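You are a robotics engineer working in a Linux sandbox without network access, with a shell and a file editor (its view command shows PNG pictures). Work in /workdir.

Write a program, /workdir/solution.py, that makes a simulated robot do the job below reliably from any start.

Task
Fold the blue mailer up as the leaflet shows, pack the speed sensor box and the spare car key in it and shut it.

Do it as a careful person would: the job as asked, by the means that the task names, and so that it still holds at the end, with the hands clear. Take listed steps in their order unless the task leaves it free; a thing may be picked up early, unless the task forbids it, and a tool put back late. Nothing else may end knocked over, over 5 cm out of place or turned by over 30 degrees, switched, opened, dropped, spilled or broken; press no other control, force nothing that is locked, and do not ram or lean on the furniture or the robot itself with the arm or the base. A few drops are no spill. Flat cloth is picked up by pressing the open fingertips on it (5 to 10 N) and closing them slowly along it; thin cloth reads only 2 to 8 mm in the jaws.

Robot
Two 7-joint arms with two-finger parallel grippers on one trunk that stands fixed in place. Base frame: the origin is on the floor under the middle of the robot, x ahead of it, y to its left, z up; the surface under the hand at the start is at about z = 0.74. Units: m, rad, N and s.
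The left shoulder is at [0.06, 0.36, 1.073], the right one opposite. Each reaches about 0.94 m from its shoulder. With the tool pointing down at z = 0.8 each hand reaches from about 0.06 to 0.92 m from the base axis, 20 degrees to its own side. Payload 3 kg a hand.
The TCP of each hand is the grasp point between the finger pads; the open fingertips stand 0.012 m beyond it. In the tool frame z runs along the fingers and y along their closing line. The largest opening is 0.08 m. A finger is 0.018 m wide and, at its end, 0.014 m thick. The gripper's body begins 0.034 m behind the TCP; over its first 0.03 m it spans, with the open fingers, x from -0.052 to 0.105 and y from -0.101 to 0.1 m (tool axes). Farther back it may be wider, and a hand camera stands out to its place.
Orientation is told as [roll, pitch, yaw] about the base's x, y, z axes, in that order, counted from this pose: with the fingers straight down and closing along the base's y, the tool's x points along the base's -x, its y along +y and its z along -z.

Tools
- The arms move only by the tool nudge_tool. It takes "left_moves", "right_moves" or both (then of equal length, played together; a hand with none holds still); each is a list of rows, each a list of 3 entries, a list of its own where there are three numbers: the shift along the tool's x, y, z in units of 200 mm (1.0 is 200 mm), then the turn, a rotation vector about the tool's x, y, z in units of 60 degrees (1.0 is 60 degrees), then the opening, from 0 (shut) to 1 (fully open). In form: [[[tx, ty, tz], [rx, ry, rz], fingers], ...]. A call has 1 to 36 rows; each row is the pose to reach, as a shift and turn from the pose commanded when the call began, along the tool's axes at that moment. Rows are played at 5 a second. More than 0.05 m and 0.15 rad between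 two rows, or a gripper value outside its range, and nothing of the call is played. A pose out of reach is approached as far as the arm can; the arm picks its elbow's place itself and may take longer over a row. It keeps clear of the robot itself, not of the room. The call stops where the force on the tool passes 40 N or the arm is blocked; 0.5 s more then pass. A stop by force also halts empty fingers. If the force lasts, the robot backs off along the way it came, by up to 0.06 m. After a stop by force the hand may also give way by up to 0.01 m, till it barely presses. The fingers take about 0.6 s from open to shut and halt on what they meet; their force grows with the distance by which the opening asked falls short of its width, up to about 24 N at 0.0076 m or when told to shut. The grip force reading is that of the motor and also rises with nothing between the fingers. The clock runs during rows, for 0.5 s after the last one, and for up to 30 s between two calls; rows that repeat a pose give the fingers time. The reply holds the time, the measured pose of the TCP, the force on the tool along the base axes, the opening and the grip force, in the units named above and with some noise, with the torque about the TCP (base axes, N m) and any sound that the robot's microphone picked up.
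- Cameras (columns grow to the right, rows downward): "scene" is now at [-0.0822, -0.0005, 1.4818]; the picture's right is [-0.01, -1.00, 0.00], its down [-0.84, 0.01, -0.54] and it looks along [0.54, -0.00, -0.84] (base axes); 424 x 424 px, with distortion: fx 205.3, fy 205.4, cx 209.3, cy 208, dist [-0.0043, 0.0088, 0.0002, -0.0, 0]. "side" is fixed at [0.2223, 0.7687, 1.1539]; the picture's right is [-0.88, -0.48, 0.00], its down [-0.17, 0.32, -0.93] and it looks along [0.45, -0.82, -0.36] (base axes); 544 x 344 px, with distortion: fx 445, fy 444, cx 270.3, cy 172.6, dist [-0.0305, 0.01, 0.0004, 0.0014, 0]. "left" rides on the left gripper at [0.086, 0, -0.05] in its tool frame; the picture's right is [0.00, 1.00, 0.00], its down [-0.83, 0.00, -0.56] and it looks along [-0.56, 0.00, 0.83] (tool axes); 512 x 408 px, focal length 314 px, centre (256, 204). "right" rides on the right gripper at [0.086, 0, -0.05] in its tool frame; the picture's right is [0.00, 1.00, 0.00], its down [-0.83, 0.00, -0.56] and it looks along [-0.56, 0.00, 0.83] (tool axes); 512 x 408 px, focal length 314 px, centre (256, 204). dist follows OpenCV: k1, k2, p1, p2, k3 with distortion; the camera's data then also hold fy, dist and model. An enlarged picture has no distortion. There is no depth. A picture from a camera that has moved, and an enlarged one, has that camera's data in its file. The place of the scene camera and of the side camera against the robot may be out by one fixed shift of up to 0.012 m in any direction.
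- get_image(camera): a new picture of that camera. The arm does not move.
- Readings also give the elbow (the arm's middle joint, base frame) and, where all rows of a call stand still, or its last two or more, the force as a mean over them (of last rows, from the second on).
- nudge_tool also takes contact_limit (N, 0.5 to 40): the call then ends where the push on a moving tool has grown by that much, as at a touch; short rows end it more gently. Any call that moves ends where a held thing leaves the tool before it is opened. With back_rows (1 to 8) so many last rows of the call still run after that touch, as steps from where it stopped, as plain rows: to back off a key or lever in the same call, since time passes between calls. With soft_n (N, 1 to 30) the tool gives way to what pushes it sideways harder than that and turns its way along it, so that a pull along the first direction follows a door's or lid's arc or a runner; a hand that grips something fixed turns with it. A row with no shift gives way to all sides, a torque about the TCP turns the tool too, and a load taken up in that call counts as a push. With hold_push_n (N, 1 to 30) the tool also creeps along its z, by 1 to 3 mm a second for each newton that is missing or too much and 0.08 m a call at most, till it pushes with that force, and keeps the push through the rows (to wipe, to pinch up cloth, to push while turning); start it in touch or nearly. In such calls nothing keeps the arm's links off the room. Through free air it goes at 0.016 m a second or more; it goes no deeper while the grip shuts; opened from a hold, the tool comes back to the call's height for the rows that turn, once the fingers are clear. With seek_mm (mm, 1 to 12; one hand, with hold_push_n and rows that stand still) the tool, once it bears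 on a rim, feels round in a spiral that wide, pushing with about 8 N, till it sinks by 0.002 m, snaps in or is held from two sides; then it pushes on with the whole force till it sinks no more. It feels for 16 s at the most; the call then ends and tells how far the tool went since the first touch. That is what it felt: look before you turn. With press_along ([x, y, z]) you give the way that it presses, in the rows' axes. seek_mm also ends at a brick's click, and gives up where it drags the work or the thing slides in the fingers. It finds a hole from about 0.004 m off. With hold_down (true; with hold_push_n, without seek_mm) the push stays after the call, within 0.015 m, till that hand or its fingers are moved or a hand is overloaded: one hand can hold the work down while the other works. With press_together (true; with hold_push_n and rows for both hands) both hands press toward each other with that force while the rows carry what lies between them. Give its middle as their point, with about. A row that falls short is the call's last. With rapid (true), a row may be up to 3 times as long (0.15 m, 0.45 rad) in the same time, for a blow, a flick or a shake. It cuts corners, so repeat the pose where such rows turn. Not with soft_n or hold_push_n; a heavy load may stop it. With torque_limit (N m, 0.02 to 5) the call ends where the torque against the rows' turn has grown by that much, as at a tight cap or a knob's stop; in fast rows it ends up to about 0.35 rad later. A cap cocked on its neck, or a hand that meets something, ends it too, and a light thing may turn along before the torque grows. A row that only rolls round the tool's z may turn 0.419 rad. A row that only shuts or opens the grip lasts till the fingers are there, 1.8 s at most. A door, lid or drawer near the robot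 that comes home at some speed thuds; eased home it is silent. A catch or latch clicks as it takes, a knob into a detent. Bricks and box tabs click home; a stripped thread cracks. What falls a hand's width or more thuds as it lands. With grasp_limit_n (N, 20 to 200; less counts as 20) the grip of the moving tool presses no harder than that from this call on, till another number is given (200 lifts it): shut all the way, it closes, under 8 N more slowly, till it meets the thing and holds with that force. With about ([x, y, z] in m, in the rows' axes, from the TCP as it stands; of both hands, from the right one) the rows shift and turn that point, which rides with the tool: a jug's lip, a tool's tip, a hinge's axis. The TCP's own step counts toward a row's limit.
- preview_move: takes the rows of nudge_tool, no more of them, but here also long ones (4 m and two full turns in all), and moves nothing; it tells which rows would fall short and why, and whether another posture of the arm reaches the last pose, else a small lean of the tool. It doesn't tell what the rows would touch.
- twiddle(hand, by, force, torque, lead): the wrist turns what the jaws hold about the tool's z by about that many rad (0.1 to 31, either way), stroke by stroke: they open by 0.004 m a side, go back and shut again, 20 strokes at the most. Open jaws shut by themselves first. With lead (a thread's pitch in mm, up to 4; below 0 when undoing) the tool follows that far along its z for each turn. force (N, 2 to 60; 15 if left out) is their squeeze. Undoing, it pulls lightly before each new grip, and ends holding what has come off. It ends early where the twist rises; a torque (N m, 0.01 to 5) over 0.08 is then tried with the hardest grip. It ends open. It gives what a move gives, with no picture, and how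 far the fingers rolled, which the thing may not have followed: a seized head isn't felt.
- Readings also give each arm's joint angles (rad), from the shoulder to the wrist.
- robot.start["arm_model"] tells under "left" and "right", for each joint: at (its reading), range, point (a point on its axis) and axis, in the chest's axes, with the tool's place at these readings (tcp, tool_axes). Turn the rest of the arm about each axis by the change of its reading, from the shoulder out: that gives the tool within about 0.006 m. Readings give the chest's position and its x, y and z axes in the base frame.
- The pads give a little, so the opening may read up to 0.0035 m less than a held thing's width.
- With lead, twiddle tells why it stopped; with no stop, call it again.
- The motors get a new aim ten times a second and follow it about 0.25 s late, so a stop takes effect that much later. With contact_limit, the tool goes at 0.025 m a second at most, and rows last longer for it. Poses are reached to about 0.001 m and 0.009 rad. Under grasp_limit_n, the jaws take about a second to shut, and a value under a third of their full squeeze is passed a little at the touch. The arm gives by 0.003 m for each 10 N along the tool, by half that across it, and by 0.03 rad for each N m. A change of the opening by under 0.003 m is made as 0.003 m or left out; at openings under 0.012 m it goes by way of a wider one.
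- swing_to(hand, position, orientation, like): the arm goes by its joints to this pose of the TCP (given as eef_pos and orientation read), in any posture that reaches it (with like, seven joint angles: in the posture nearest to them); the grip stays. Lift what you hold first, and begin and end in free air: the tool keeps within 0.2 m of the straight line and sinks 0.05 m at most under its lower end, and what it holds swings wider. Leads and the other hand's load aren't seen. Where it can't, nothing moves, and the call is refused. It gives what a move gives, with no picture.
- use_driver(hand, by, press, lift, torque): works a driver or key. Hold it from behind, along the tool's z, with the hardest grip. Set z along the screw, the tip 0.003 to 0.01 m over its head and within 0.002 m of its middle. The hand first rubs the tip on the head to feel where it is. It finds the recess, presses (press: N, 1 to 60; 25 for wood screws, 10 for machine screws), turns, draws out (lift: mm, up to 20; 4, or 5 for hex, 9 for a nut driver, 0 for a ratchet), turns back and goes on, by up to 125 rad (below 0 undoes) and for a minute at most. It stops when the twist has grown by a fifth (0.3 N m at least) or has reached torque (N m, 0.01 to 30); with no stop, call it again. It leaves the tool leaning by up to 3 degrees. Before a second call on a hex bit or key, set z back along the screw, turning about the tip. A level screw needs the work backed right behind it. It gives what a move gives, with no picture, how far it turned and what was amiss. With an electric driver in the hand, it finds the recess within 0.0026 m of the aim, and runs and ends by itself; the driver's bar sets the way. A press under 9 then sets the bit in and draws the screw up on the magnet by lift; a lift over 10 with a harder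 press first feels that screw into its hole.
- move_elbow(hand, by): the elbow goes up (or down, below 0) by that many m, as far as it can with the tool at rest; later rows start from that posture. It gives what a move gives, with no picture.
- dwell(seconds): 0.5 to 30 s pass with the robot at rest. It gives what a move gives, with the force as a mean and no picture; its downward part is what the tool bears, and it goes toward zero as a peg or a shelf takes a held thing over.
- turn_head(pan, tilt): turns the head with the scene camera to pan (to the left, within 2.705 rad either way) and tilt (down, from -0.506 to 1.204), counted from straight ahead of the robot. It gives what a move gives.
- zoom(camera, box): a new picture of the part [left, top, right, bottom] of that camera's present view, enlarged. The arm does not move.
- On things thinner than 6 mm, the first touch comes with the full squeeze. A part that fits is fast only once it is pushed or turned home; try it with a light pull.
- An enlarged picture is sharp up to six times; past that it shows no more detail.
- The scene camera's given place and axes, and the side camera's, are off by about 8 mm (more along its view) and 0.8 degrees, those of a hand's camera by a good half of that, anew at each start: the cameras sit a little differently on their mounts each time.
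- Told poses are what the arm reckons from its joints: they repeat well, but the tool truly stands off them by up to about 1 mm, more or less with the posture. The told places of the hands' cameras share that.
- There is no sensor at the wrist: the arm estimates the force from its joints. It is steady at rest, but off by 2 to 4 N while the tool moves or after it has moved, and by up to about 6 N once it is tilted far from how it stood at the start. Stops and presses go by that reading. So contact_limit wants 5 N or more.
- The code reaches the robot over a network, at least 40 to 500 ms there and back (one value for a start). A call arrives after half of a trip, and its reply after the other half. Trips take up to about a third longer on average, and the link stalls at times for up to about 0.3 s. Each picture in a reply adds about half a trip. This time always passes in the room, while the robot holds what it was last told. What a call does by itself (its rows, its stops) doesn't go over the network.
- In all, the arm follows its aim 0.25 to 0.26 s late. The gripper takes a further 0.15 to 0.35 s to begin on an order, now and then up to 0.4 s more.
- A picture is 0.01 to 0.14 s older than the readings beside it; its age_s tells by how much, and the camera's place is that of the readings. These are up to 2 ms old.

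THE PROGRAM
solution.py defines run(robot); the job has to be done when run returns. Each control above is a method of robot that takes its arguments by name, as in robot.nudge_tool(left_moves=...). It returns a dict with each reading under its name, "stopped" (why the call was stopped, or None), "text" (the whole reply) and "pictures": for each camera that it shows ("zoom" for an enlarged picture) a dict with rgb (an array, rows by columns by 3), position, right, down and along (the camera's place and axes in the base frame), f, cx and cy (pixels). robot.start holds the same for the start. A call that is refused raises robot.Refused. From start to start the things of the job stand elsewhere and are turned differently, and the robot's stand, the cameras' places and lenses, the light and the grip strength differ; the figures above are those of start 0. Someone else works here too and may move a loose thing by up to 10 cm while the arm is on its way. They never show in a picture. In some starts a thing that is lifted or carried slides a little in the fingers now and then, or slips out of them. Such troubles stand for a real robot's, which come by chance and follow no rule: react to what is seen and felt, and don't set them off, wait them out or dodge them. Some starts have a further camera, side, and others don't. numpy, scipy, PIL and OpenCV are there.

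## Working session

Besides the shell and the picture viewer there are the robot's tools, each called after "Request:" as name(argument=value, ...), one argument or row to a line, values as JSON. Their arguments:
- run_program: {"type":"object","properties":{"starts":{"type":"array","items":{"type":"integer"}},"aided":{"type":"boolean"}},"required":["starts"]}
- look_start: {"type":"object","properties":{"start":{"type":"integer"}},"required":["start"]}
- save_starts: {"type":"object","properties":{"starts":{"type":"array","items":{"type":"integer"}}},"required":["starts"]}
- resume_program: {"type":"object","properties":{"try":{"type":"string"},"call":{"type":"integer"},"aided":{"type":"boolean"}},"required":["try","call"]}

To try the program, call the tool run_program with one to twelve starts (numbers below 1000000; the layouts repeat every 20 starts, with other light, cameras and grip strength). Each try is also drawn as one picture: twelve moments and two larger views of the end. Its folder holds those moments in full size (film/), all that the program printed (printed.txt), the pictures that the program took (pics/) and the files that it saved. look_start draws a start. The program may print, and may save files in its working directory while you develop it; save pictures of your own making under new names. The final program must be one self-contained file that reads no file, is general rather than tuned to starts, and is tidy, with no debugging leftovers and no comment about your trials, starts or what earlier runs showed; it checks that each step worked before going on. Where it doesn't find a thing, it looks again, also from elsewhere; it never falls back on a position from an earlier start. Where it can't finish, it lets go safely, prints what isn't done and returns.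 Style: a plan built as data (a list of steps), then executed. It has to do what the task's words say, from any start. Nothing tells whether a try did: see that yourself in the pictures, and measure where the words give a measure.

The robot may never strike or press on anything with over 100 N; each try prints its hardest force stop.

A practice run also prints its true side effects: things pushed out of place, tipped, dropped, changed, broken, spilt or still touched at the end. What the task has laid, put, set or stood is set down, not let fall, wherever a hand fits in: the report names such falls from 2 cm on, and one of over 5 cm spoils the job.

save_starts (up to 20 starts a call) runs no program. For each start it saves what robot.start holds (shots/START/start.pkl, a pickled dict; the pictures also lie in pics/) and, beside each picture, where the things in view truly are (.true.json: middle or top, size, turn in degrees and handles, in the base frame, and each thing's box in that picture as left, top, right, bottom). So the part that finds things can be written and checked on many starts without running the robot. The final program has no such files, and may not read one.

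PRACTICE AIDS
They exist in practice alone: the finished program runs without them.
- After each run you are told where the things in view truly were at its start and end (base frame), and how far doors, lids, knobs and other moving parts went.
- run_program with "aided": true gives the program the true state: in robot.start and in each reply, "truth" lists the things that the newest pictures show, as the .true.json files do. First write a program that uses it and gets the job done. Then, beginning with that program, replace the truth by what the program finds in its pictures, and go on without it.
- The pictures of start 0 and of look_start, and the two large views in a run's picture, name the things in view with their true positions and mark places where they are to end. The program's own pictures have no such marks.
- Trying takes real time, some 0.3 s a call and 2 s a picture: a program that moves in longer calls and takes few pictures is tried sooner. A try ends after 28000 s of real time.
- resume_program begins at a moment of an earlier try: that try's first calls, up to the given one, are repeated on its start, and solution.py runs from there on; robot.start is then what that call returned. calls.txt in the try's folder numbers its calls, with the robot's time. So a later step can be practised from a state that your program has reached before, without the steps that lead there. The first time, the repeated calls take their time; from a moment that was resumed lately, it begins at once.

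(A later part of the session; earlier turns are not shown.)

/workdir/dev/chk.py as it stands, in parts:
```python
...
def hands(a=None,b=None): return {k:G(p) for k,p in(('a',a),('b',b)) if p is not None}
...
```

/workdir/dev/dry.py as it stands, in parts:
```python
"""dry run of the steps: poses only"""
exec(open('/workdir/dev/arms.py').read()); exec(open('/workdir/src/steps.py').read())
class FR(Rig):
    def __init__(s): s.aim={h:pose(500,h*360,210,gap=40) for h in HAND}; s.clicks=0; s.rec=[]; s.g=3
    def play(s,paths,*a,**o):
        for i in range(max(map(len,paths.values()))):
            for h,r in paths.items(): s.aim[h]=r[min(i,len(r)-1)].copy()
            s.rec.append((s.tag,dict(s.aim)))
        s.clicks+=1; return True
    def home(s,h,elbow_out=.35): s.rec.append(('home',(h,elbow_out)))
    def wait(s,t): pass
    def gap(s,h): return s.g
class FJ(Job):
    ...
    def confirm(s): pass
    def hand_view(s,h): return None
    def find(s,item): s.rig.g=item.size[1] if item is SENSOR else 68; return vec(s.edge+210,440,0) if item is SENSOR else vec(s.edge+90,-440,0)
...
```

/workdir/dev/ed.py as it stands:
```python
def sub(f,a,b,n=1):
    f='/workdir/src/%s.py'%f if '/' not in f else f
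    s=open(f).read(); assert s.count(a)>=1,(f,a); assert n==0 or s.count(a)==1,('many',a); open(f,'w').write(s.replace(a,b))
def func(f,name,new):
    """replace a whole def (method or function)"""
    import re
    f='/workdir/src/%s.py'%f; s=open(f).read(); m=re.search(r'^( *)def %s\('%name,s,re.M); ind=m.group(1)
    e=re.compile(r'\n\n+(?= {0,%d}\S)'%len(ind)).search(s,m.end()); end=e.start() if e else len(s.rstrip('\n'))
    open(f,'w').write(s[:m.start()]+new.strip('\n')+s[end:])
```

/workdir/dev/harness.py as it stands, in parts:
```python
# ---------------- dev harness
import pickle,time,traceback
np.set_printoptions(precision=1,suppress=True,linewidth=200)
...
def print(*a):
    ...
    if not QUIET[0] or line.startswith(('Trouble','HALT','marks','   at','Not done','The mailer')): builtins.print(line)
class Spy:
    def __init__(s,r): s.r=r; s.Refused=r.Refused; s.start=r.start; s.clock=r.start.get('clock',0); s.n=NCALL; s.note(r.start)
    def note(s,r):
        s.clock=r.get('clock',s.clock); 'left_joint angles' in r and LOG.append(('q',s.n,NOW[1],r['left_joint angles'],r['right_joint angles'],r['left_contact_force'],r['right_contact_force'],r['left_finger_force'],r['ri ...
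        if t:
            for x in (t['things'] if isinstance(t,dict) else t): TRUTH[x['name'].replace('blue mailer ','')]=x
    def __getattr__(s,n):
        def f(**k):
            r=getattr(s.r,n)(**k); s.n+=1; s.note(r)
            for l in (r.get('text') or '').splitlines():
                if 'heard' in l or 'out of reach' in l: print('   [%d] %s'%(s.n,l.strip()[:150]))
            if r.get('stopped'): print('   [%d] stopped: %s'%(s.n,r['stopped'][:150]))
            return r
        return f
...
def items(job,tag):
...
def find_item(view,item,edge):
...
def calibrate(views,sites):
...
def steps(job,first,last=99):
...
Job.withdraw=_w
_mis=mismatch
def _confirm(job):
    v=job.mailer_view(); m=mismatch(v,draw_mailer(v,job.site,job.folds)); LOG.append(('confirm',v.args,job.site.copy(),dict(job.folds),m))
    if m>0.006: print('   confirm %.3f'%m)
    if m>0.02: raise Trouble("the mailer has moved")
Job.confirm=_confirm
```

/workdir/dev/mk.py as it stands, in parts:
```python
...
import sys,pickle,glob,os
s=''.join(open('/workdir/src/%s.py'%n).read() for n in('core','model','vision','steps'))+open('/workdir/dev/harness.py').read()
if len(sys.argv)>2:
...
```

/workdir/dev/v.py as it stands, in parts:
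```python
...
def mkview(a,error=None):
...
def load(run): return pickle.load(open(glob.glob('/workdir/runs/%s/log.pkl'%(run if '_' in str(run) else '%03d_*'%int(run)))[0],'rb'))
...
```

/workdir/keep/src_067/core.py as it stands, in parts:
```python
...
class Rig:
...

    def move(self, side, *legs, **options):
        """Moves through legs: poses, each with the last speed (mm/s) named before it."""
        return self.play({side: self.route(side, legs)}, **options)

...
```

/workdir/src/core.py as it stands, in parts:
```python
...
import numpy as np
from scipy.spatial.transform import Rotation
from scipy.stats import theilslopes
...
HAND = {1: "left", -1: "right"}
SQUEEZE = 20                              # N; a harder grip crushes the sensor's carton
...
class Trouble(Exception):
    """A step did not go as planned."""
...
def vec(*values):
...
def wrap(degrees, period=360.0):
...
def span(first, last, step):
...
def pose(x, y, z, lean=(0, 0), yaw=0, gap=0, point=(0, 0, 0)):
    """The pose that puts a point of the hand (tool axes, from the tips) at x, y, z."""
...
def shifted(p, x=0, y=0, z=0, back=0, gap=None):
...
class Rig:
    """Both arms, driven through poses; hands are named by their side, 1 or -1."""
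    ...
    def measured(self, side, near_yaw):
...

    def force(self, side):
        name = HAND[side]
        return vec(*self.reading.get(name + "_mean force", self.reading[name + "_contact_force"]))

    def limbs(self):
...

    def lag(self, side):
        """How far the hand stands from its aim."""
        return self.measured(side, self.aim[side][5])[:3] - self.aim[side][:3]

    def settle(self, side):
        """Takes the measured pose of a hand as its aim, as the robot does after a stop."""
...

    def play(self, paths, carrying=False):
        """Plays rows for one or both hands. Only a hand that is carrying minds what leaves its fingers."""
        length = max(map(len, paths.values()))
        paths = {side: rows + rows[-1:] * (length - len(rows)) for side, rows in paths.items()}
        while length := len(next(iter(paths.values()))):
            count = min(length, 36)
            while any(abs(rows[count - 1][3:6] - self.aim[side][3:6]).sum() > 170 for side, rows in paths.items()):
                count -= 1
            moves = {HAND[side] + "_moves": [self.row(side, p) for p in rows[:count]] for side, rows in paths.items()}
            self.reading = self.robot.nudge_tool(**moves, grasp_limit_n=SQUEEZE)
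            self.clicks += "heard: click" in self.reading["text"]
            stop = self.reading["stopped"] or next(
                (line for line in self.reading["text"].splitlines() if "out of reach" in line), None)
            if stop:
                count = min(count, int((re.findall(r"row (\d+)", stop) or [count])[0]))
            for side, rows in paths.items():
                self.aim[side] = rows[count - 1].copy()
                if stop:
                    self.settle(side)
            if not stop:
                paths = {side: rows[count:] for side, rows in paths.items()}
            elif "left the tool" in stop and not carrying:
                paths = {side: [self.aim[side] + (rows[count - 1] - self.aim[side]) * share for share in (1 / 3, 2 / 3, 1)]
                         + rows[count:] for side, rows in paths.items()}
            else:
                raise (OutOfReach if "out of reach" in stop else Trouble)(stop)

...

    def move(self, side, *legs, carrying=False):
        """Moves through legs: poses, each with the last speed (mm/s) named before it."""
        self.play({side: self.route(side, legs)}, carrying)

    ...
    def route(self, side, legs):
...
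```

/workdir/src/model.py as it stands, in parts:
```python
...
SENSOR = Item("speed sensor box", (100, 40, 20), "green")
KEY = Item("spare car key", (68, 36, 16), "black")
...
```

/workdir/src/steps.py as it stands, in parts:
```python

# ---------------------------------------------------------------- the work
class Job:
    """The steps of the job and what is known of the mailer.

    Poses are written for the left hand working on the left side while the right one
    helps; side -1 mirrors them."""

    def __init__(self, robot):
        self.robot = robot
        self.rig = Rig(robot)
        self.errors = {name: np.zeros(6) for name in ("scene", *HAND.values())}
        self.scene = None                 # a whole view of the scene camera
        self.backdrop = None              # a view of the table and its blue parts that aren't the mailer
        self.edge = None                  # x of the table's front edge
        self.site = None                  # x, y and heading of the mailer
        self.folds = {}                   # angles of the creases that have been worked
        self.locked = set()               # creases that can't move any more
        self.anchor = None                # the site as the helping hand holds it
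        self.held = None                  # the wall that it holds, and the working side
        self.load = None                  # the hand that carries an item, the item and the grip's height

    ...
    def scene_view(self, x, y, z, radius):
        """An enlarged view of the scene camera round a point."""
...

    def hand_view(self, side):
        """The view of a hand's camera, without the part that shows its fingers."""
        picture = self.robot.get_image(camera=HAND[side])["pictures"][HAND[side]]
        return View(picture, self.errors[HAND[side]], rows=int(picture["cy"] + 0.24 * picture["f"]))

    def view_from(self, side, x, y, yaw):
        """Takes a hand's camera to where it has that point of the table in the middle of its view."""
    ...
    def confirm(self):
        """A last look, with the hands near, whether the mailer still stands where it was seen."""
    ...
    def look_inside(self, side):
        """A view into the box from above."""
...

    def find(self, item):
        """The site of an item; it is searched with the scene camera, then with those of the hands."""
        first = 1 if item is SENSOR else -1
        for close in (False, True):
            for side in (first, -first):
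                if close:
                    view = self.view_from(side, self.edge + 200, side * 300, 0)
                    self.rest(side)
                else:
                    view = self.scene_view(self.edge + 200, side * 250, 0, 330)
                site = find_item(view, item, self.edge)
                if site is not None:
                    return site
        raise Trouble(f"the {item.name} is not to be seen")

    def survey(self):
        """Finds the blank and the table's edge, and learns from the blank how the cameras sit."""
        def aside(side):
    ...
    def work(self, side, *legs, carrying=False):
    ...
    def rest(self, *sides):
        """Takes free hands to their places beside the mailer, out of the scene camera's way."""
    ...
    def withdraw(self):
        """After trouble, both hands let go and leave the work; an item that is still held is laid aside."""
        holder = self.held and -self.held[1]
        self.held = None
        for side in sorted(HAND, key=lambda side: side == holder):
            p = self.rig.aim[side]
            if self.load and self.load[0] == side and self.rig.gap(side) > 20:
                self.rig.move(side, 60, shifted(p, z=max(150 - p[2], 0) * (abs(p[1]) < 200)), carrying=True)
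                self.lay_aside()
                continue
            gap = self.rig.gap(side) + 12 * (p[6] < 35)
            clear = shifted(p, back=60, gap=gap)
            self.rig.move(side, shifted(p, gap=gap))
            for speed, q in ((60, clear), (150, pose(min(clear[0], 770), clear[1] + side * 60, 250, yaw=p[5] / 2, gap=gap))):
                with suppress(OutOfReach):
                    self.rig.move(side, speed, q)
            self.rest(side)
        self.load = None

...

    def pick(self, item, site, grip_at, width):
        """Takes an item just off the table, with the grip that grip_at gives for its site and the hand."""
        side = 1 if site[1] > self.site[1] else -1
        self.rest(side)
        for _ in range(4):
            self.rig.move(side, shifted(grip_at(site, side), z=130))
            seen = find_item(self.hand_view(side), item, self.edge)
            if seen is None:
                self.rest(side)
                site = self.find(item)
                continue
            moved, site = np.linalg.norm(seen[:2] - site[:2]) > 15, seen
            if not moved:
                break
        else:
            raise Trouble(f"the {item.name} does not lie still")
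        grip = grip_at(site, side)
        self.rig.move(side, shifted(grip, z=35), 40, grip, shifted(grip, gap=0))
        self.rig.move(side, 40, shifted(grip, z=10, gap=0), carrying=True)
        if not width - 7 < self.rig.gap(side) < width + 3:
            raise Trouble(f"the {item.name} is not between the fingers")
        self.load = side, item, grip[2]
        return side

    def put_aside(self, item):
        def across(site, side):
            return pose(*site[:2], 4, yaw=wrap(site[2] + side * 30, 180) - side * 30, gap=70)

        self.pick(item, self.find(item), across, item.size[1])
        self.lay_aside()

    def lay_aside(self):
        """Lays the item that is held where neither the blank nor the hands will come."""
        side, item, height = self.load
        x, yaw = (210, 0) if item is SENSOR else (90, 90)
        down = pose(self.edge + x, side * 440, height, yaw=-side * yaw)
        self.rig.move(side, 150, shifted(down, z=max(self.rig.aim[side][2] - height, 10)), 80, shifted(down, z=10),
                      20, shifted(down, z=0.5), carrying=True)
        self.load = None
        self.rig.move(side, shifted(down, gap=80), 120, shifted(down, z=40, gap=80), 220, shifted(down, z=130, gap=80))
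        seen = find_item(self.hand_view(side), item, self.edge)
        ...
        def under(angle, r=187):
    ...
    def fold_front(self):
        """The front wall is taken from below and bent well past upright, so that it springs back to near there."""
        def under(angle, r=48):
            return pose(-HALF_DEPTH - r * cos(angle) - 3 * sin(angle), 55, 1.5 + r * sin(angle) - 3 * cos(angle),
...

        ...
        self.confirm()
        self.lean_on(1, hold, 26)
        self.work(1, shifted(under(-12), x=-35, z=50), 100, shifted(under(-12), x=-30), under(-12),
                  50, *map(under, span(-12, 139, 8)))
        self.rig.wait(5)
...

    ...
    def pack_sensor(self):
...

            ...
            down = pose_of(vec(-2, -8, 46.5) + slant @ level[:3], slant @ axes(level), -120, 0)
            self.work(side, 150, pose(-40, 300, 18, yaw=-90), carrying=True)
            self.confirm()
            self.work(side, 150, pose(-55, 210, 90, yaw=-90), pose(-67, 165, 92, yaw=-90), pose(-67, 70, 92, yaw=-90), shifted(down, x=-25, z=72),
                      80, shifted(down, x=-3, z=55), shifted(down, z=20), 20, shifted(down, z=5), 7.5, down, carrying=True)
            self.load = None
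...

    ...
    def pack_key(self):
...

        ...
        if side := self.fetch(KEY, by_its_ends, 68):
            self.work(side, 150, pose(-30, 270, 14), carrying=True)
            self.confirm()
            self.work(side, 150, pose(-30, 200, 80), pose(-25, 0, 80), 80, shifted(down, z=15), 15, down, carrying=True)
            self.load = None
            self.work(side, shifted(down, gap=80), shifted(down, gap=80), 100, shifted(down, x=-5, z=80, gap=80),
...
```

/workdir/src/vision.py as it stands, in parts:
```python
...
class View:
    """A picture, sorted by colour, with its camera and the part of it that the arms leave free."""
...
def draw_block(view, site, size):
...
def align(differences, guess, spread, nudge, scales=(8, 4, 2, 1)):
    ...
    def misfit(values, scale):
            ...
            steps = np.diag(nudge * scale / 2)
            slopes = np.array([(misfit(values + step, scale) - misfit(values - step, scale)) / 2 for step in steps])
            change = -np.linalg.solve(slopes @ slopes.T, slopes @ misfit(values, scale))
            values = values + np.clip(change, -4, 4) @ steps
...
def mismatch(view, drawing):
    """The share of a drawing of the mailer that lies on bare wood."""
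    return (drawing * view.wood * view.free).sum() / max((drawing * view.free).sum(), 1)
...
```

```bash
cd /workdir && python3 - <<'E'
exec(open('/workdir/dev/ed.py').read())
sub('core','''    def play(self, paths, carrying=False):
        """Plays rows for one or both hands. Only a hand that is carrying minds what leaves its fingers."""''','''    def play(self, paths, carrying=False, **limits):
        """Plays rows for one or both hands. Only a hand that is carrying minds what leaves its fingers."""''')
sub('core','nudge_tool(**moves, grasp_limit_n=SQUEEZE)','nudge_tool(**moves, **limits, grasp_limit_n=SQUEEZE)')
sub('core','''    def move(self, side, *legs, carrying=False):''','''    def move(self, side, *legs, **options):''')
sub('core','self.play({side: self.route(side, legs)}, carrying)','self.play({side: self.route(side, legs)}, **options)')
sub('core','''    def force(self, side):
        name = HAND[side]
        return vec(*self.reading.get(name + "_mean force", self.reading[name + "_contact_force"]))
''','''    def squeeze(self, side):
        return self.reading[HAND[side] + "_finger_force"]
''')
sub('core','''    def lag(self, side):
        """How far the hand stands from its aim."""
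        return self.measured(side, self.aim[side][5])[:3] - self.aim[side][:3]

''','')
p='/workdir/dev/harness.py'; s=open(p).read()
s=s.replace("class Spy:","""Rig.force=lambda s,h:vec(*s.reading.get(HAND[h]+"_mean force",s.reading[HAND[h]+"_contact_force"]))
Rig.lag=lambda s,h:s.measured(h,s.aim[h][5])[:3]-s.aim[h][:3]
class Spy:""")
s=s.replace("_mis=mismatch\n","""_mis=mismatch
def mismatch(view,drawing):
    m=_mis(view,drawing); f=sys._getframe(1).f_code.co_name
    if f in('pick','carry'): print('   %s %.3f'%(f,m)); LOG.append((f,view.args,m))
    return m
""").replace("import pickle,time,traceback","import pickle,sys,time,traceback")
open(p,'w').write(s)

sub('steps','''# ---------------------------------------------------------------- the work
class Job:''','''# ---------------------------------------------------------------- the work
# What is carried: by which hand, the height of its grip and how the hand's camera saw it when it was gripped.
Load = namedtuple("Load", "side item height outline")


class Job:''')
sub('steps','''        self.load = None                  # the hand that carries an item, the item and the grip's height''','''        self.load = None''')
func('steps','hand_view','''    def hand_view(self, side, fingers=False):
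        """The view of a hand's camera, with or without the part that shows its fingers."""
        picture = self.robot.get_image(camera=HAND[side])["pictures"][HAND[side]]
        return View(picture, self.errors[HAND[side]], rows=None if fingers else int(picture["cy"] + 0.24 * picture["f"]))
''')
func('steps','find','''    def find(self, item):
        """The site of an item; it is searched with the scene camera, then in the box and on the table with those of the hands."""
        def views(first):
            for side in (first, -first):
                yield self.scene_view(self.edge + 200, side * 250, 0, 330)
            if self.locked:
                yield self.look_inside(first)
            for side in (first, -first):
                view = self.view_from(side, self.edge + 200, side * 300, 0)
                self.rest(side)
                yield view

        for view in views(1 if item is SENSOR else -1):
            if (site := find_item(view, item, self.edge)) is not None:
                return site
        raise Trouble(f"the {item.name} is not to be seen")
''')
sub('steps','''            if self.load and self.load[0] == side and self.rig.gap(side) > 20:
                self.rig.move(side, 60, shifted(p, z=max(150 - p[2], 0) * (abs(p[1]) < 200)), carrying=True)
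                self.lay_aside()
                continue
''','''            if self.load and self.load.side == side and self.rig.gap(side) > 15:
                self.put_back()
                continue
''')
sub('steps','an item that is still held is laid aside','an item that is still held is put on the table')
func('steps','pick','''    def pick(self, item, site, grip_at, width):
        """Takes an item just off the table, with the grip that grip_at gives for its site and the hand."""
        side = 1 if site[1] > self.site[1] else -1
        self.rest(side)
        for _ in range(5):
            self.rig.move(side, shifted(grip_at(site, side), z=130))
            seen = find_item(self.hand_view(side), item, self.edge)
            if seen is None:
                self.rest(side)
                site = self.find(item)
                continue
            moved, site = np.linalg.norm(seen[:2] - site[:2]) > 15, seen
            if not moved:
                grip = grip_at(site, side)
                self.rig.move(side, shifted(grip, z=30))
                view = self.hand_view(side, fingers=True)
                if mismatch(view, draw_block(view, site, item.size)) < 0.25:
                    break
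        else:
            raise Trouble(f"the {item.name} does not lie still")
        self.rig.move(side, 25, grip, contact_limit=10)
        self.rig.move(side, shifted(grip, gap=0))
        self.load = Load(side, item, grip[2], self.hand_view(side, fingers=True).foreign)
        self.rig.move(side, 40, shifted(grip, z=10, gap=0), carrying=True)
        if not width - 7 < self.rig.gap(side) < width + 3:
            raise Trouble(f"the {item.name} is not between the fingers")
        return side

    def carry(self, *legs):
        """Takes the item along beside the mailer; then it has to sit in the fingers as it did."""
        side, item, _, outline = self.load
        self.work(side, 150, *legs, carrying=True)
        if mismatch(self.hand_view(side, fingers=True), outline) > 0.06 or self.rig.squeeze(side) < SQUEEZE / 3:
            raise Trouble(f"the {item.name} slides in the fingers")

    def set_down(self, down, *way):
        """Lowers the item till it touches the table and lets go of it."""
        side = self.load.side
        self.rig.move(side, 150, *way, shifted(down, z=12), carrying=True)
        with suppress(Trouble):
            self.rig.move(side, 20, shifted(down, z=0.5), contact_limit=8)
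        self.load, free = None, shifted(self.rig.aim[side], gap=80)
        self.rig.move(side, free, 120, shifted(free, z=40), 220, shifted(free, z=130))

    def put_back(self):
        """Sets the item down at the nearest place that is clear of the mailer."""
        side, p = self.load.side, self.rig.aim[self.load.side]
        out = side * (p[1] - self.site[1])
        down = pose(p[0], p[1] + side * max(300 - out, 0), self.load.height, yaw=p[5])
        above = shifted(p, x=-10, z=max(110 - p[2], 0))
        self.set_down(down, *([60, above, 150, shifted(down, z=100)] if self.locked and out < 130 else []))
        self.rest(side)
''')
func('steps','put_aside','''    def put_aside(self, item):
        """Lays an item where neither the blank nor the hands will come."""
        def across(site, side):
            return pose(*site[:2], 4, yaw=wrap(site[2] + side * 30, 180) - side * 30, gap=70)

        side = self.pick(item, self.find(item), across, item.size[1])
        x, yaw = (210, 0) if item is SENSOR else (90, 90)
        down = pose(self.edge + x, side * 440, self.load.height, yaw=-side * yaw)
        self.set_down(down)
        seen = find_item(self.hand_view(side), item, self.edge)
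        self.rest(side)
        if seen is None or np.linalg.norm(seen[:2] - down[:2]) > 50:
            raise Trouble(f"the {item.name} does not lie aside")
''')
func('steps','lay_aside','')
sub('steps','''            self.work(side, 150, pose(-40, 300, 18, yaw=-90), carrying=True)
            self.confirm()
            self.work(side, 150, pose(-55, 210, 90, yaw=-90), pose(-67, 165, 92, yaw=-90), pose(-67, 70, 92, yaw=-90), shifted(down, x=-25, z=72),
''','''            self.carry(pose(-40, 300, 18, yaw=-90))
            self.confirm()
            self.carry(pose(-55, 210, 90, yaw=-90))
            self.work(side, 150, pose(-67, 165, 92, yaw=-90), pose(-67, 70, 92, yaw=-90), shifted(down, x=-25, z=72),
''')
sub('steps','''            self.work(side, 150, pose(-30, 270, 14), carrying=True)
            self.confirm()
            self.work(side, 150, pose(-30, 200, 80), pose(-25, 0, 80), 80, shifted(down, z=15), 15, down, carrying=True)
''','''            self.carry(pose(-30, 270, 14))
            self.confirm()
            self.carry(pose(-30, 200, 84), pose(-28, 140, 84))
            self.work(side, 150, pose(-25, 0, 84), 80, shifted(down, z=15), 15, down, carrying=True)
''')
sub('steps','''        self.work(1, shifted(under(-12), x=-35, z=50), 100, shifted(under(-12), x=-30), under(-12),
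                  50, *map(under, span(-12, 139, 8)))''','''        below = shifted(under(-12), z=-18)
        self.work(1, shifted(below, x=-35, z=68), 100, shifted(below, x=-25), below, 50, *map(under, span(-12, 139, 8)))''')
sub('vision','"""The share of a drawing of the mailer that lies on bare wood."""','"""The share of a drawing that lies on bare wood."""')
E
grep -n "lay_aside\|^$" src/steps.py | grep lay; sed -n '/def put_aside/,/def place_blank/p' src/steps.py | tail -5; sed -i "s/    def hand_view(s,h): return None/    def hand_view(s,h,**k): return types.SimpleNamespace(foreign=0)/; s/^class FR(Rig):/import types\nmismatch=lambda *a:0\ndraw_block=lambda *a:None\nclass FR(Rig):\n    def squeeze(s,h): return 20/" dev/dry.py; python3 dev/dry.py 390 525 2>&1 | cut -c1-200
```

```text
            raise Trouble(f"the {item.name} does not lie aside")



    def place_blank(self, slack=1):
edge 390
4 raise_back far 585 near 280 j6 -0.09 clear (18, 'cam', 'l7') 
5 fold_front far 455 near (259, (388, 177, 113, -10, 0, 0)) j6 0.1 clear (12, 'palm', 'cam') 
6 fold_back far 580 near 317 j6 0.03 clear (9, 'palm', 'cap') 
7 draw_to far 462 near (262, (387, -181, 158, -4, -12, 63)) j6 0.19 clear (999,) 
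8 fold_ears far 548 near 352 j6 0.13 clear (70, 'cap', 'cap') 
9 fold_ears far 560 near 352 j6 0.08 clear (79, 'palm', 'palm') 
10 stand_back far 661 near 386 j6 0.78 clear (73, 'cap', 'cam') 
11 fold_side far 499 near 355 j6 0.07 clear (32, 'palm', 'palm') 
12 fold_side far 498 near 356 j6 0.13 clear (34, 'cap', 'cap') 
13 pack_sensor far 515 near 355 j6 0.15 clear (191, 'palm', 'palm') 
14 settle_sensor far 612 near 355 j6 0.14 clear (999,) 
15 pack_key far 536 near 340 j6 0.17 clear (182, 'palm', 'palm') 
16 fold_wing far 607 near 356 j6 0.12 clear (43, 'cap', 'cap') 
17 fold_wing far 607 near 300 j6 -0.28 clear (8, 'palm', 'cam') 
18 fold_flap far 619 near 356 j6 0.74 clear (88, 'l7', 'cam') 
19 shut far 664 near 355 j6 -0.27 clear (23, 'cap', 'l7') 
edge 525
4 raise_back far (695, (808, 27, 84, 0, 68, 0)) near 399 j6 0.17 clear (18, 'cam', 'l7') 
5 fold_front far 565 near 359 j6 0.15 clear (12, 'palm', 'cam') 
6 fold_back far (707, (817, 28, 76, 0, 30, 0)) near 436 j6 0.25 clear (76, 'palm', 'cap') 
7 draw_to far 487 near 379 j6 -0.26 clear (999,) 
8 fold_ears far 591 near 417 j6 0.2 clear (79, 'palm', 'palm') 
9 fold_ears far 603 near 417 j6 0.14 clear (79, 'palm', 'palm') 
10 stand_back far (710, (779, -40, 233, 0, 0, 0)) near 487 j6 0.83 clear (106, 'l7', 'palm') 
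11 fold_side far 542 near 458 j6 0.13 clear (34, 'palm', 'palm') 
12 fold_side far 543 near 438 j6 0.18 clear (32, 'palm', 'palm') 
13 pack_sensor far 566 near 438 j6 0.19 clear (200, 'palm', 'palm') 
14 settle_sensor far 657 near 438 j6 0.19 clear (999,) 
15 pack_key far 572 near 461 j6 0.4 clear (186, 'palm', 'palm') 
16 fold_wing far 650 near 449 j6 -0.09 clear (53, 'palm', 'l7') 
17 fold_wing far 652 near 392 j6 -0.01 clear (8, 'palm', 'cam') 
18 fold_flap far 673 near 487 j6 0.83 clear (88, 'l7', 'cam') 
19 shut far (707, (666, 15, 221, 21, 0, 90)) near 415 j6 0.26 clear (37, 'cap', 'l7') 
```

```bash
cd /workdir && python3 - <<'E'
import re
p='/workdir/src/steps.py'; s=open(p).read(); s=re.sub(r'\n\n\n+(    def )',r'\n\n\1',s); open(p,'w').write(s)
E
python3 dev/mk.py 'steps(job,15,16)' 073_start4 15
```

```text
resume 073_start4 call 217
```

Request:
resume_program(
  try="073_start4",
  call=217,
  aided=true,
)

```text
start 4: the program ran to its end; ended at 571 s after 55 calls; force stops 0; side effects: speed sensor box was let fall 3 cm into its place; picture: runs/075_start4/film.png
truly, at the start (base frame, m): blue mailer middle [0.632, -0.071, 0.741], turned -115.0 degrees; speed sensor box middle [0.601, 0.309, 0.75], turned 49.0 degrees; blue mailer inside top [0.635, -0.073, 0.743], turned -115.0 degrees; spare car key middle [0.645, -0.322, 0.748], turned -160.0 degrees; blue mailer right inner wall middle [0.554, -0.24, 0.741], turned to -0.0 degrees (shut 90.0, open 0.0); blue mailer right wall top middle [0.568, -0.21, 0.741], turned to -0.0 degrees (shut 90.0, open 0.0); blue mailer right front ear middle [0.514, -0.135, 0.741], turned to -0.0 degrees (shut 90.0, open 0.0); blue mailer left inner wall middle [0.71, 0.097, 0.741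], turned to -0.0 degrees (shut 90.0, open 0.0); blue mailer right outer wall middle [0.582, -0.179, 0.741], turned to -0.0 degrees (shut 90.0, open 0.0); blue mailer left wall top middle [0.696, 0.068, 0.741], turned to -0.0 degrees (shut 90.0, open 0.0); blue mailer left front ear middle [0.604, 0.06, 0.741], turned to -0.0 degrees (shut 90.0, open 0.0); blue mailer left outer wall middle [0.682, 0.037, 0.741], turned to -0.0 degrees (shut 90.0, open 0.0); blue mailer right back ear middle [0.66, -0.203, 0.741], turned to 0.0 degrees (shut 90.0, open 0.0); blue mailer front wall middle [0.558, -0.037, 0.741], turned to 0.0 degrees (shut 90.0, open 0.0); blue mailer left back ear middle [0.75, -0.007, 0.741], turned to 0.0 degrees (shut 90.0, open 0.0); blue mailer right lid wing middle [0.738, -0.23, 0.741], turned to 0.0 degrees (shut 90.0, open 0.0)
truly, at the end (base frame, m): blue mailer middle [0.601, 0.004, 0.741], turned -88.0 degrees; speed sensor box middle [0.632, -0.005, 0.753], turned -88.0 degrees; blue mailer inside top [0.605, 0.004, 0.743], turned -88.0 degrees; spare car key middle [0.578, 0.003, 0.751], turned -87.0 degrees; blue mailer left lid wing middle [0.651, 0.105, 0.852], turned to -1.1 degrees (shut 90.0, open 0.0); blue mailer right lid wing middle [0.657, -0.094, 0.853], turned to -1.4 degrees (shut 90.0, open 0.0); blue mailer left wall top middle [0.599, 0.089, 0.803], turned to 81.0 degrees (shut 90.0, open 0.0); blue mailer right wall top middle [0.604, -0.081, 0.803], turned to 80.9 degrees (shut 90.0, open 0.0); blue mailer left outer wall middle [0.599, 0.092, 0.772], turned to 89.6 degrees (shut 90.0, open 0.0); blue mailer left inner wall middle [0.599, 0.085, 0.774], turned to 98.2 degrees (shut 90.0, open 0.0); blue mailer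 right outer wall middle [0.604, -0.085, 0.772], turned to 89.6 degrees (shut 90.0, open 0.0); blue mailer right inner wall middle [0.604, -0.078, 0.774], turned to 98.4 degrees (shut 90.0, open 0.0); blue mailer tuck flap middle [0.654, 0.005, 0.929], turned to 0.8 degrees (shut 90.0, open 0.0); blue mailer lid middle [0.654, 0.005, 0.852], turned to 0.0 degrees (shut 90.0, open 0.0); blue mailer front wall middle [0.55, 0.002, 0.772], turned to 89.9 degrees (shut 90.0, open 0.0); blue mailer back wall middle [0.653, 0.005, 0.772], turned to 89.5 degrees (shut 90.0, open 0.0)
truly, parts that move: blue mailer right inner wall turns from 90 (shut) to 0 (open) degrees: -0 at the start, -0 to 98.4 on the way, 98.4 at the end; blue mailer right wall top turns from 90 (shut) to 0 (open) degrees: -0 at the start, -0 to 80.9 on the way, 80.9 at the end; blue mailer right front ear turns from 90 (shut) to 0 (open) degrees: -0 at the start, -0 to 89.5 on the way, 89.5 at the end; blue mailer left inner wall turns from 90 (shut) to 0 (open) degrees: -0 at the start, -0 to 98.2 on the way, 98.2 at the end; blue mailer right outer wall turns from 90 (shut) to 0 (open) degrees: -0 at the start, -0 to 89.6 on the way, 89.6 at the end; blue mailer left wall top turns from 90 (shut) to 0 (open) degrees: -0 at the start, -0 to 81 on the way, 81 at the end; blue mailer left front ear turns from 90 (shut) to 0 (open) degrees: -0 at the start, -0 to 89.5 on the way, 89.5 at the end; blue mailer left outer wall turns from 90 (shut) to 0 (open) degrees: -0 at the start, -0 to 89.6 on the way, 89.6 at the end
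   item spare err [ 6.9 -3.2  4.3]
   item spare err [ 2.  -2.6  0.9]
   pick 0.206
   carry 0.296
Trouble at 'pack the spare car key': the spare car key slides in the fingers
   trouble t526 n232  | 601 4 2 | j1 -0.0 0.3 | lag [0.4 0.5 0.1] F [3. 3. 0.] gap 40.0
   trouble t526 n232  | 601 4 2 | j1 -0.0 0.3 | lag [ 0.1  0.4 -0.2] F [-0.  1. -0.] gap 67.2
   [243] stopped: stopped in row 3 (right hand): the force on the tool changed by as much as was asked; the commanded pose now lies on the row's line, as far along as t
   fit mis 0.000 err [ 1.4 -0.4  0.3] 
   item spare err [ 5.3 -1.6  1.4]
   item spare err [ 2.2 -2.4  0.5]
   pick 0.203
   carry 0.023
   carry 0.012
== 15 pack_key t571 n271  | 601 4 2 | j1 -0.0 0.2
    | speed [ 31. -10.  13.] yaw 0 tilt 0 | spare [-23.  -0.  11.] yaw 1 tilt 0
marks 15:218 end:272
```

```bash
cd /workdir; cat dev/v.py | head -30; python3 - <<'E'
exec(open('/workdir/dev/v.py').read())
L=pickle.load(open('/workdir/runs/075_start4/log.pkl','rb')); site=None
for e in L:
    if e[0]=='item': site=e[4]
    if e[0]=='pick':
        v=mkview(e[1])
        for sh in (0,10):
            print(sh,[round(float(mismatch(v,draw_block(v,site+d,vec(*KEY.size)-(sh,sh,0)))),2) for d in ((0,0,0),(10,0,0),(-10,0,0),(0,10,0),(0,-10,0),(20,0,0),(-20,0,0),(0,20,0),(0,-20,0))])
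E
python3 dev/mk.py 'steps(job,15,20)' 073_start4 end
```

```text
import sys,time; sys.path[:0]=['/workdir/dev']
from vdata import *
exec(''.join(open('/workdir/src/%s.py'%n).read() for n in('core','model','vision')))
np.set_printoptions(precision=1,suppress=True,linewidth=200)
def overlay(view,drawing):
    im=np.ascontiguousarray(view.picture['rgb'][:len(drawing),:,::-1]).astype(np.float32); im=np.clip(im*1.3,0,255)*(0.5+0.5*view.free[...,None])
    d=(drawing-view.blue)*view.free
    im=im*(1-abs(d)[...,None])+np.maximum(d,0)[...,None]*(0,0,255)+np.maximum(-d,0)[...,None]*(0,255,0)
    return im.astype(np.uint8)
def tile(ims,cols,path='/workdir/pics/m.png',k=1):
    H=max(i.shape[0] for i in ims); W=max(i.shape[1] for i in ims); M=np.zeros(((len(ims)+cols-1)//cols*H,cols*W,3),np.uint8)
    for n,i in enumerate(ims): M[n//cols*H:n//cols*H+i.shape[0],n%cols*W:n%cols*W+i.shape[1]]=i
    cv2.imwrite(path,cv2.resize(M,None,fx=k,fy=k,interpolation=cv2.INTER_AREA) if k!=1 else M)
def mkview(a,error=None):
    p=dict(a['picture']); p['rgb']=cv2.imdecode(a['png'],1); return View(p,a['error'] if error is None else error,a['limbs'],a['rows'])
def load(run): return pickle.load(open(glob.glob('/workdir/runs/%s/log.pkl'%(run if '_' in str(run) else '%03d_*'%int(run)))[0],'rb'))
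def dsite(a,b,per=360): return np.r_[a[:2]-b[:2],wrap(a[2]-b[2],per)]
0 [0.21, 0.25, 0.37, 0.31, 0.31, 0.41, 0.58, 0.43, 0.44]
10 [0.02, 0.19, 0.27, 0.1, 0.11, 0.4, 0.55, 0.27, 0.28]
0 [0.2, 0.25, 0.36, 0.31, 0.31, 0.42, 0.57, 0.42, 0.43]
10 [0.01, 0.19, 0.27, 0.1, 0.11, 0.41, 0.54, 0.27, 0.29]
resume 073_start4 call 325
```

Request:
resume_program(
  try="073_start4",
  call=325,
  aided=true,
)

```text
start 4: the program ran to its end; ended at 806 s after 106 calls; force stops 0; side effects: speed sensor box was let fall 3 cm into its place; picture: runs/076_start4/film.png
truly, at the start (base frame, m): blue mailer middle [0.632, -0.071, 0.741], turned -115.0 degrees; speed sensor box middle [0.601, 0.309, 0.75], turned 49.0 degrees; blue mailer inside top [0.635, -0.073, 0.743], turned -115.0 degrees; spare car key middle [0.645, -0.322, 0.748], turned -160.0 degrees; blue mailer right inner wall middle [0.554, -0.24, 0.741], turned to -0.0 degrees (shut 90.0, open 0.0); blue mailer right wall top middle [0.568, -0.21, 0.741], turned to -0.0 degrees (shut 90.0, open 0.0); blue mailer right front ear middle [0.514, -0.135, 0.741], turned to -0.0 degrees (shut 90.0, open 0.0); blue mailer left inner wall middle [0.71, 0.097, 0.741], turned to -0.0 degrees (shut 90.0, open 0.0); blue mailer right outer wall middle [0.582, -0.179, 0.741], turned to -0.0 degrees (shut 90.0, open 0.0); blue mailer left wall top middle [0.696, 0.068, 0.741], turned to -0.0 degrees (shut 90.0, open 0.0); blue mailer left front ear middle [0.604, 0.06, 0.741], turned to -0.0 degrees (shut 90.0, open 0.0); blue mailer left outer wall middle [0.682, 0.037, 0.741], turned to -0.0 degrees (shut 90.0, open 0.0); blue mailer right back ear middle [0.66, -0.203, 0.741], turned to 0.0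 degrees (shut 90.0, open 0.0); blue mailer front wall middle [0.558, -0.037, 0.741], turned to 0.0 degrees (shut 90.0, open 0.0); blue mailer left back ear middle [0.75, -0.007, 0.741], turned to 0.0 degrees (shut 90.0, open 0.0); blue mailer right lid wing middle [0.738, -0.23, 0.741], turned to 0.0 degrees (shut 90.0, open 0.0)
truly, at the end (base frame, m): blue mailer middle [0.596, 0.003, 0.741], turned -87.0 degrees; speed sensor box middle [0.625, -0.004, 0.753], turned -86.0 degrees; blue mailer left wall top middle [0.591, 0.088, 0.803], turned to 82.5 degrees (shut 90.0, open 0.0); blue mailer right wall top middle [0.601, -0.082, 0.803], turned to 80.9 degrees (shut 90.0, open 0.0); blue mailer left outer wall middle [0.591, 0.092, 0.772], turned to 89.6 degrees (shut 90.0, open 0.0); blue mailer left inner wall middle [0.592, 0.085, 0.774], turned to 96.7 degrees (shut 90.0, open 0.0); blue mailer right outer wall middle [0.602, -0.085, 0.772], turned to 89.6 degrees (shut 90.0, open 0.0); blue mailer left lid wing middle [0.593, 0.079, 0.778], turned to 93.2 degrees (shut 90.0, open 0.0); blue mailer right inner wall middle [0.601, -0.078, 0.774], turned to 98.3 degrees (shut 90.0, open 0.0); blue mailer right lid wing middle [0.602, -0.073, 0.778], turned to 91.6 degrees (shut 90.0, open 0.0); blue mailer lid middle [0.597, 0.003, 0.8], turned to 91.5 degrees (shut 90.0, open 0.0); blue mailer front wall middle [0.545, 0.0, 0.772], turned to 89.3 degrees (shut 90.0, open 0.0); blue mailer tuck flap middle [0.548, 0.0, 0.771], turned to 88.1 degrees (shut 90.0, open 0.0); blue mailer back wall middle [0.647, 0.006, 0.772], turned to 91.2 degrees (shut 90.0, open 0.0)
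truly, parts that move: blue mailer right inner wall turns from 90 (shut) to 0 (open) degrees: -0 at the start, -0 to 98.4 on the way, 98.3 at the end; blue mailer right wall top turns from 90 (shut) to 0 (open) degrees: -0 at the start, -0 to 80.9 on the way, 80.9 at the end; blue mailer right front ear turns from 90 (shut) to 0 (open) degrees: -0 at the start, -0 to 89.5 on the way, 89.5 at the end; blue mailer left inner wall turns from 90 (shut) to 0 (open) degrees: -0 at the start, -0 to 99.1 on the way, 96.7 at the end; blue mailer right outer wall turns from 90 (shut) to 0 (open) degrees: -0 at the start, -0 to 89.6 on the way, 89.6 at the end; blue mailer left wall top turns from 90 (shut) to 0 (open) degrees: -0 at the start, -0 to 82.8 on the way, 82.5 at the end; blue mailer left front ear turns from 90 (shut) to 0 (open) degrees: -0 at the start, -0 to 89.5 on the way, 89.4 at the end; blue mailer left outer wall turns from 90 (shut) to 0 (open) degrees: -0 at the start, -0 to 89.8 on the way, 89.6 at the end
   item spare err [ 5.2 -2.4 -1.8]
   item spare err [ 1.9 -2.9  0.3]
   pick 0.225
   carry 0.343
Trouble at 'pack the spare car key': the spare car key slides in the fingers
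   trouble t622 n340  | 601 4 2 | j1 -0.0 0.0 | lag [0.1 0.1 0.1] F [ 3. -0. -2.] gap 40.0
   trouble t622 n340  | 601 4 2 | j1 -0.0 0.0 | lag [-0.1 -0.   0.4] F [-2.  0.  2.] gap 67.4
   fit mis 0.000 err [ 1.3 -0.4  0.3] 
   item spare err [ 6.  -2.2  0.1]
   item spare err [ 2.6 -2.3  0.2]
   pick 0.211
   carry 0.021
   carry 0.010
== 15 pack_key t666 n379  | 601 4 2 | j1 -0.0 -0.2
    | speed [ 31. -10.  13.] yaw 0 tilt 0 | spare [-24.  -0.  11.] yaw 0 tilt 0
   fit mis 0.000 err [ 0.9 -0.1  0.9] lid -0 wingL 0
== 16 fold_wing t697 n391 wingL 94 | 602 4 2 | j1 0.2 -0.2
   fit mis 0.000 err [ 0.3 -0.4  1.1] lid -0 wingL 0
   fit mis 0.000 err [0.9 0.  0.8] lid 0 wingL 0 wingR 0
== 17 fold_wing t735 n405 wingL 94 wingR 92 | 603 3 3 | j1 -0.1 -0.5
   fit mis 0.000 err [0.8 0.2 0.6] lid 2 wingL 1 wingR 0 flap -2
== 18 fold_flap t752 n411 flap 61 wingL 93 wingR 92 | 603 3 3 | j1 -0.1 -0.5
   fit mis 0.000 err [ 0.4 -0.6  0.5] lid 2 wingL 1 wingR 0 flap -2
   fit mis 0.000 err [ 0.2 -0.1  0.9] lid 28 wingL 5 wingR 3 flap -43
   fit mis 0.002 err [ 0.8 -0.   1.6] lid 2
== 19 shut t806 n431 lid 92 flap 88 wingL 93 wingR 92 | 596 3 3 | j1 -0.2 -0.2
marks 15:326 16:380 17:391 18:405 19:411 end:431
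```

```bash
cd /workdir && python3 - <<'E'
exec(open('/workdir/dev/ed.py').read())
sub('steps','if mismatch(view, draw_block(view, site, item.size)) < 0.25:','if mismatch(view, draw_block(view, site, item.size - vec(10, 10, 0))) < 0.12:')
sub('vision','''            slopes = np.array([(misfit(values + step, scale) - misfit(values - step, scale)) / 2 for step in steps])
            change = -np.linalg.solve(slopes @ slopes.T, slopes @ misfit(values, scale))''','''            slopes = sparse.vstack([sparse.csr_matrix(misfit(values + step, scale) - misfit(values - step, scale)) / 2
                                    for step in steps])
            change = -np.linalg.solve((slopes @ slopes.T).toarray(), slopes @ misfit(values, scale))''')
sub('core','from scipy.spatial.transform import Rotation','from scipy import sparse\nfrom scipy.spatial.transform import Rotation')
E
python3 - <<'E'
import resource
exec(open('/workdir/dev/v.py').read())
L=load('073_start11'); e=[e for e in L if e[0]=='cal'][0]
views={k:[mkview(a) for a in w] for k,w in e[1].items()}; del L
t=time.process_time(); print(calibrate(views,e[2]),time.process_time()-t,resource.getrusage(0).ru_maxrss/1e3)
E
grep "cal " runs/073_start11/detail.txt; python3 dev/mk.py 'QUIET[0]=True; steps(job,0,20)'
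```

```text
(array([660.7, 150. , 299.2]), {'scene': array([ 3.1,  5.9, 33.5,  0.6,  0.2, -0.4]), 'left': array([-2.4, -1.7,  6.6,  0.3, -0.6, -0.3]), 'right': array([ 2.9,  0.8,  0.7,  0.4, -0. ,  0.6])}) 8.090233385000001 208.24
   cal 7.1s [-0.3 -1.   0.2] [ 3.1  5.9 33.5  0.6  0.2 -0.4] [-2.4 -1.7  6.6  0.3 -0.6 -0.3] [ 2.9  0.8  0.7  0.4 -0.   0.6]
```

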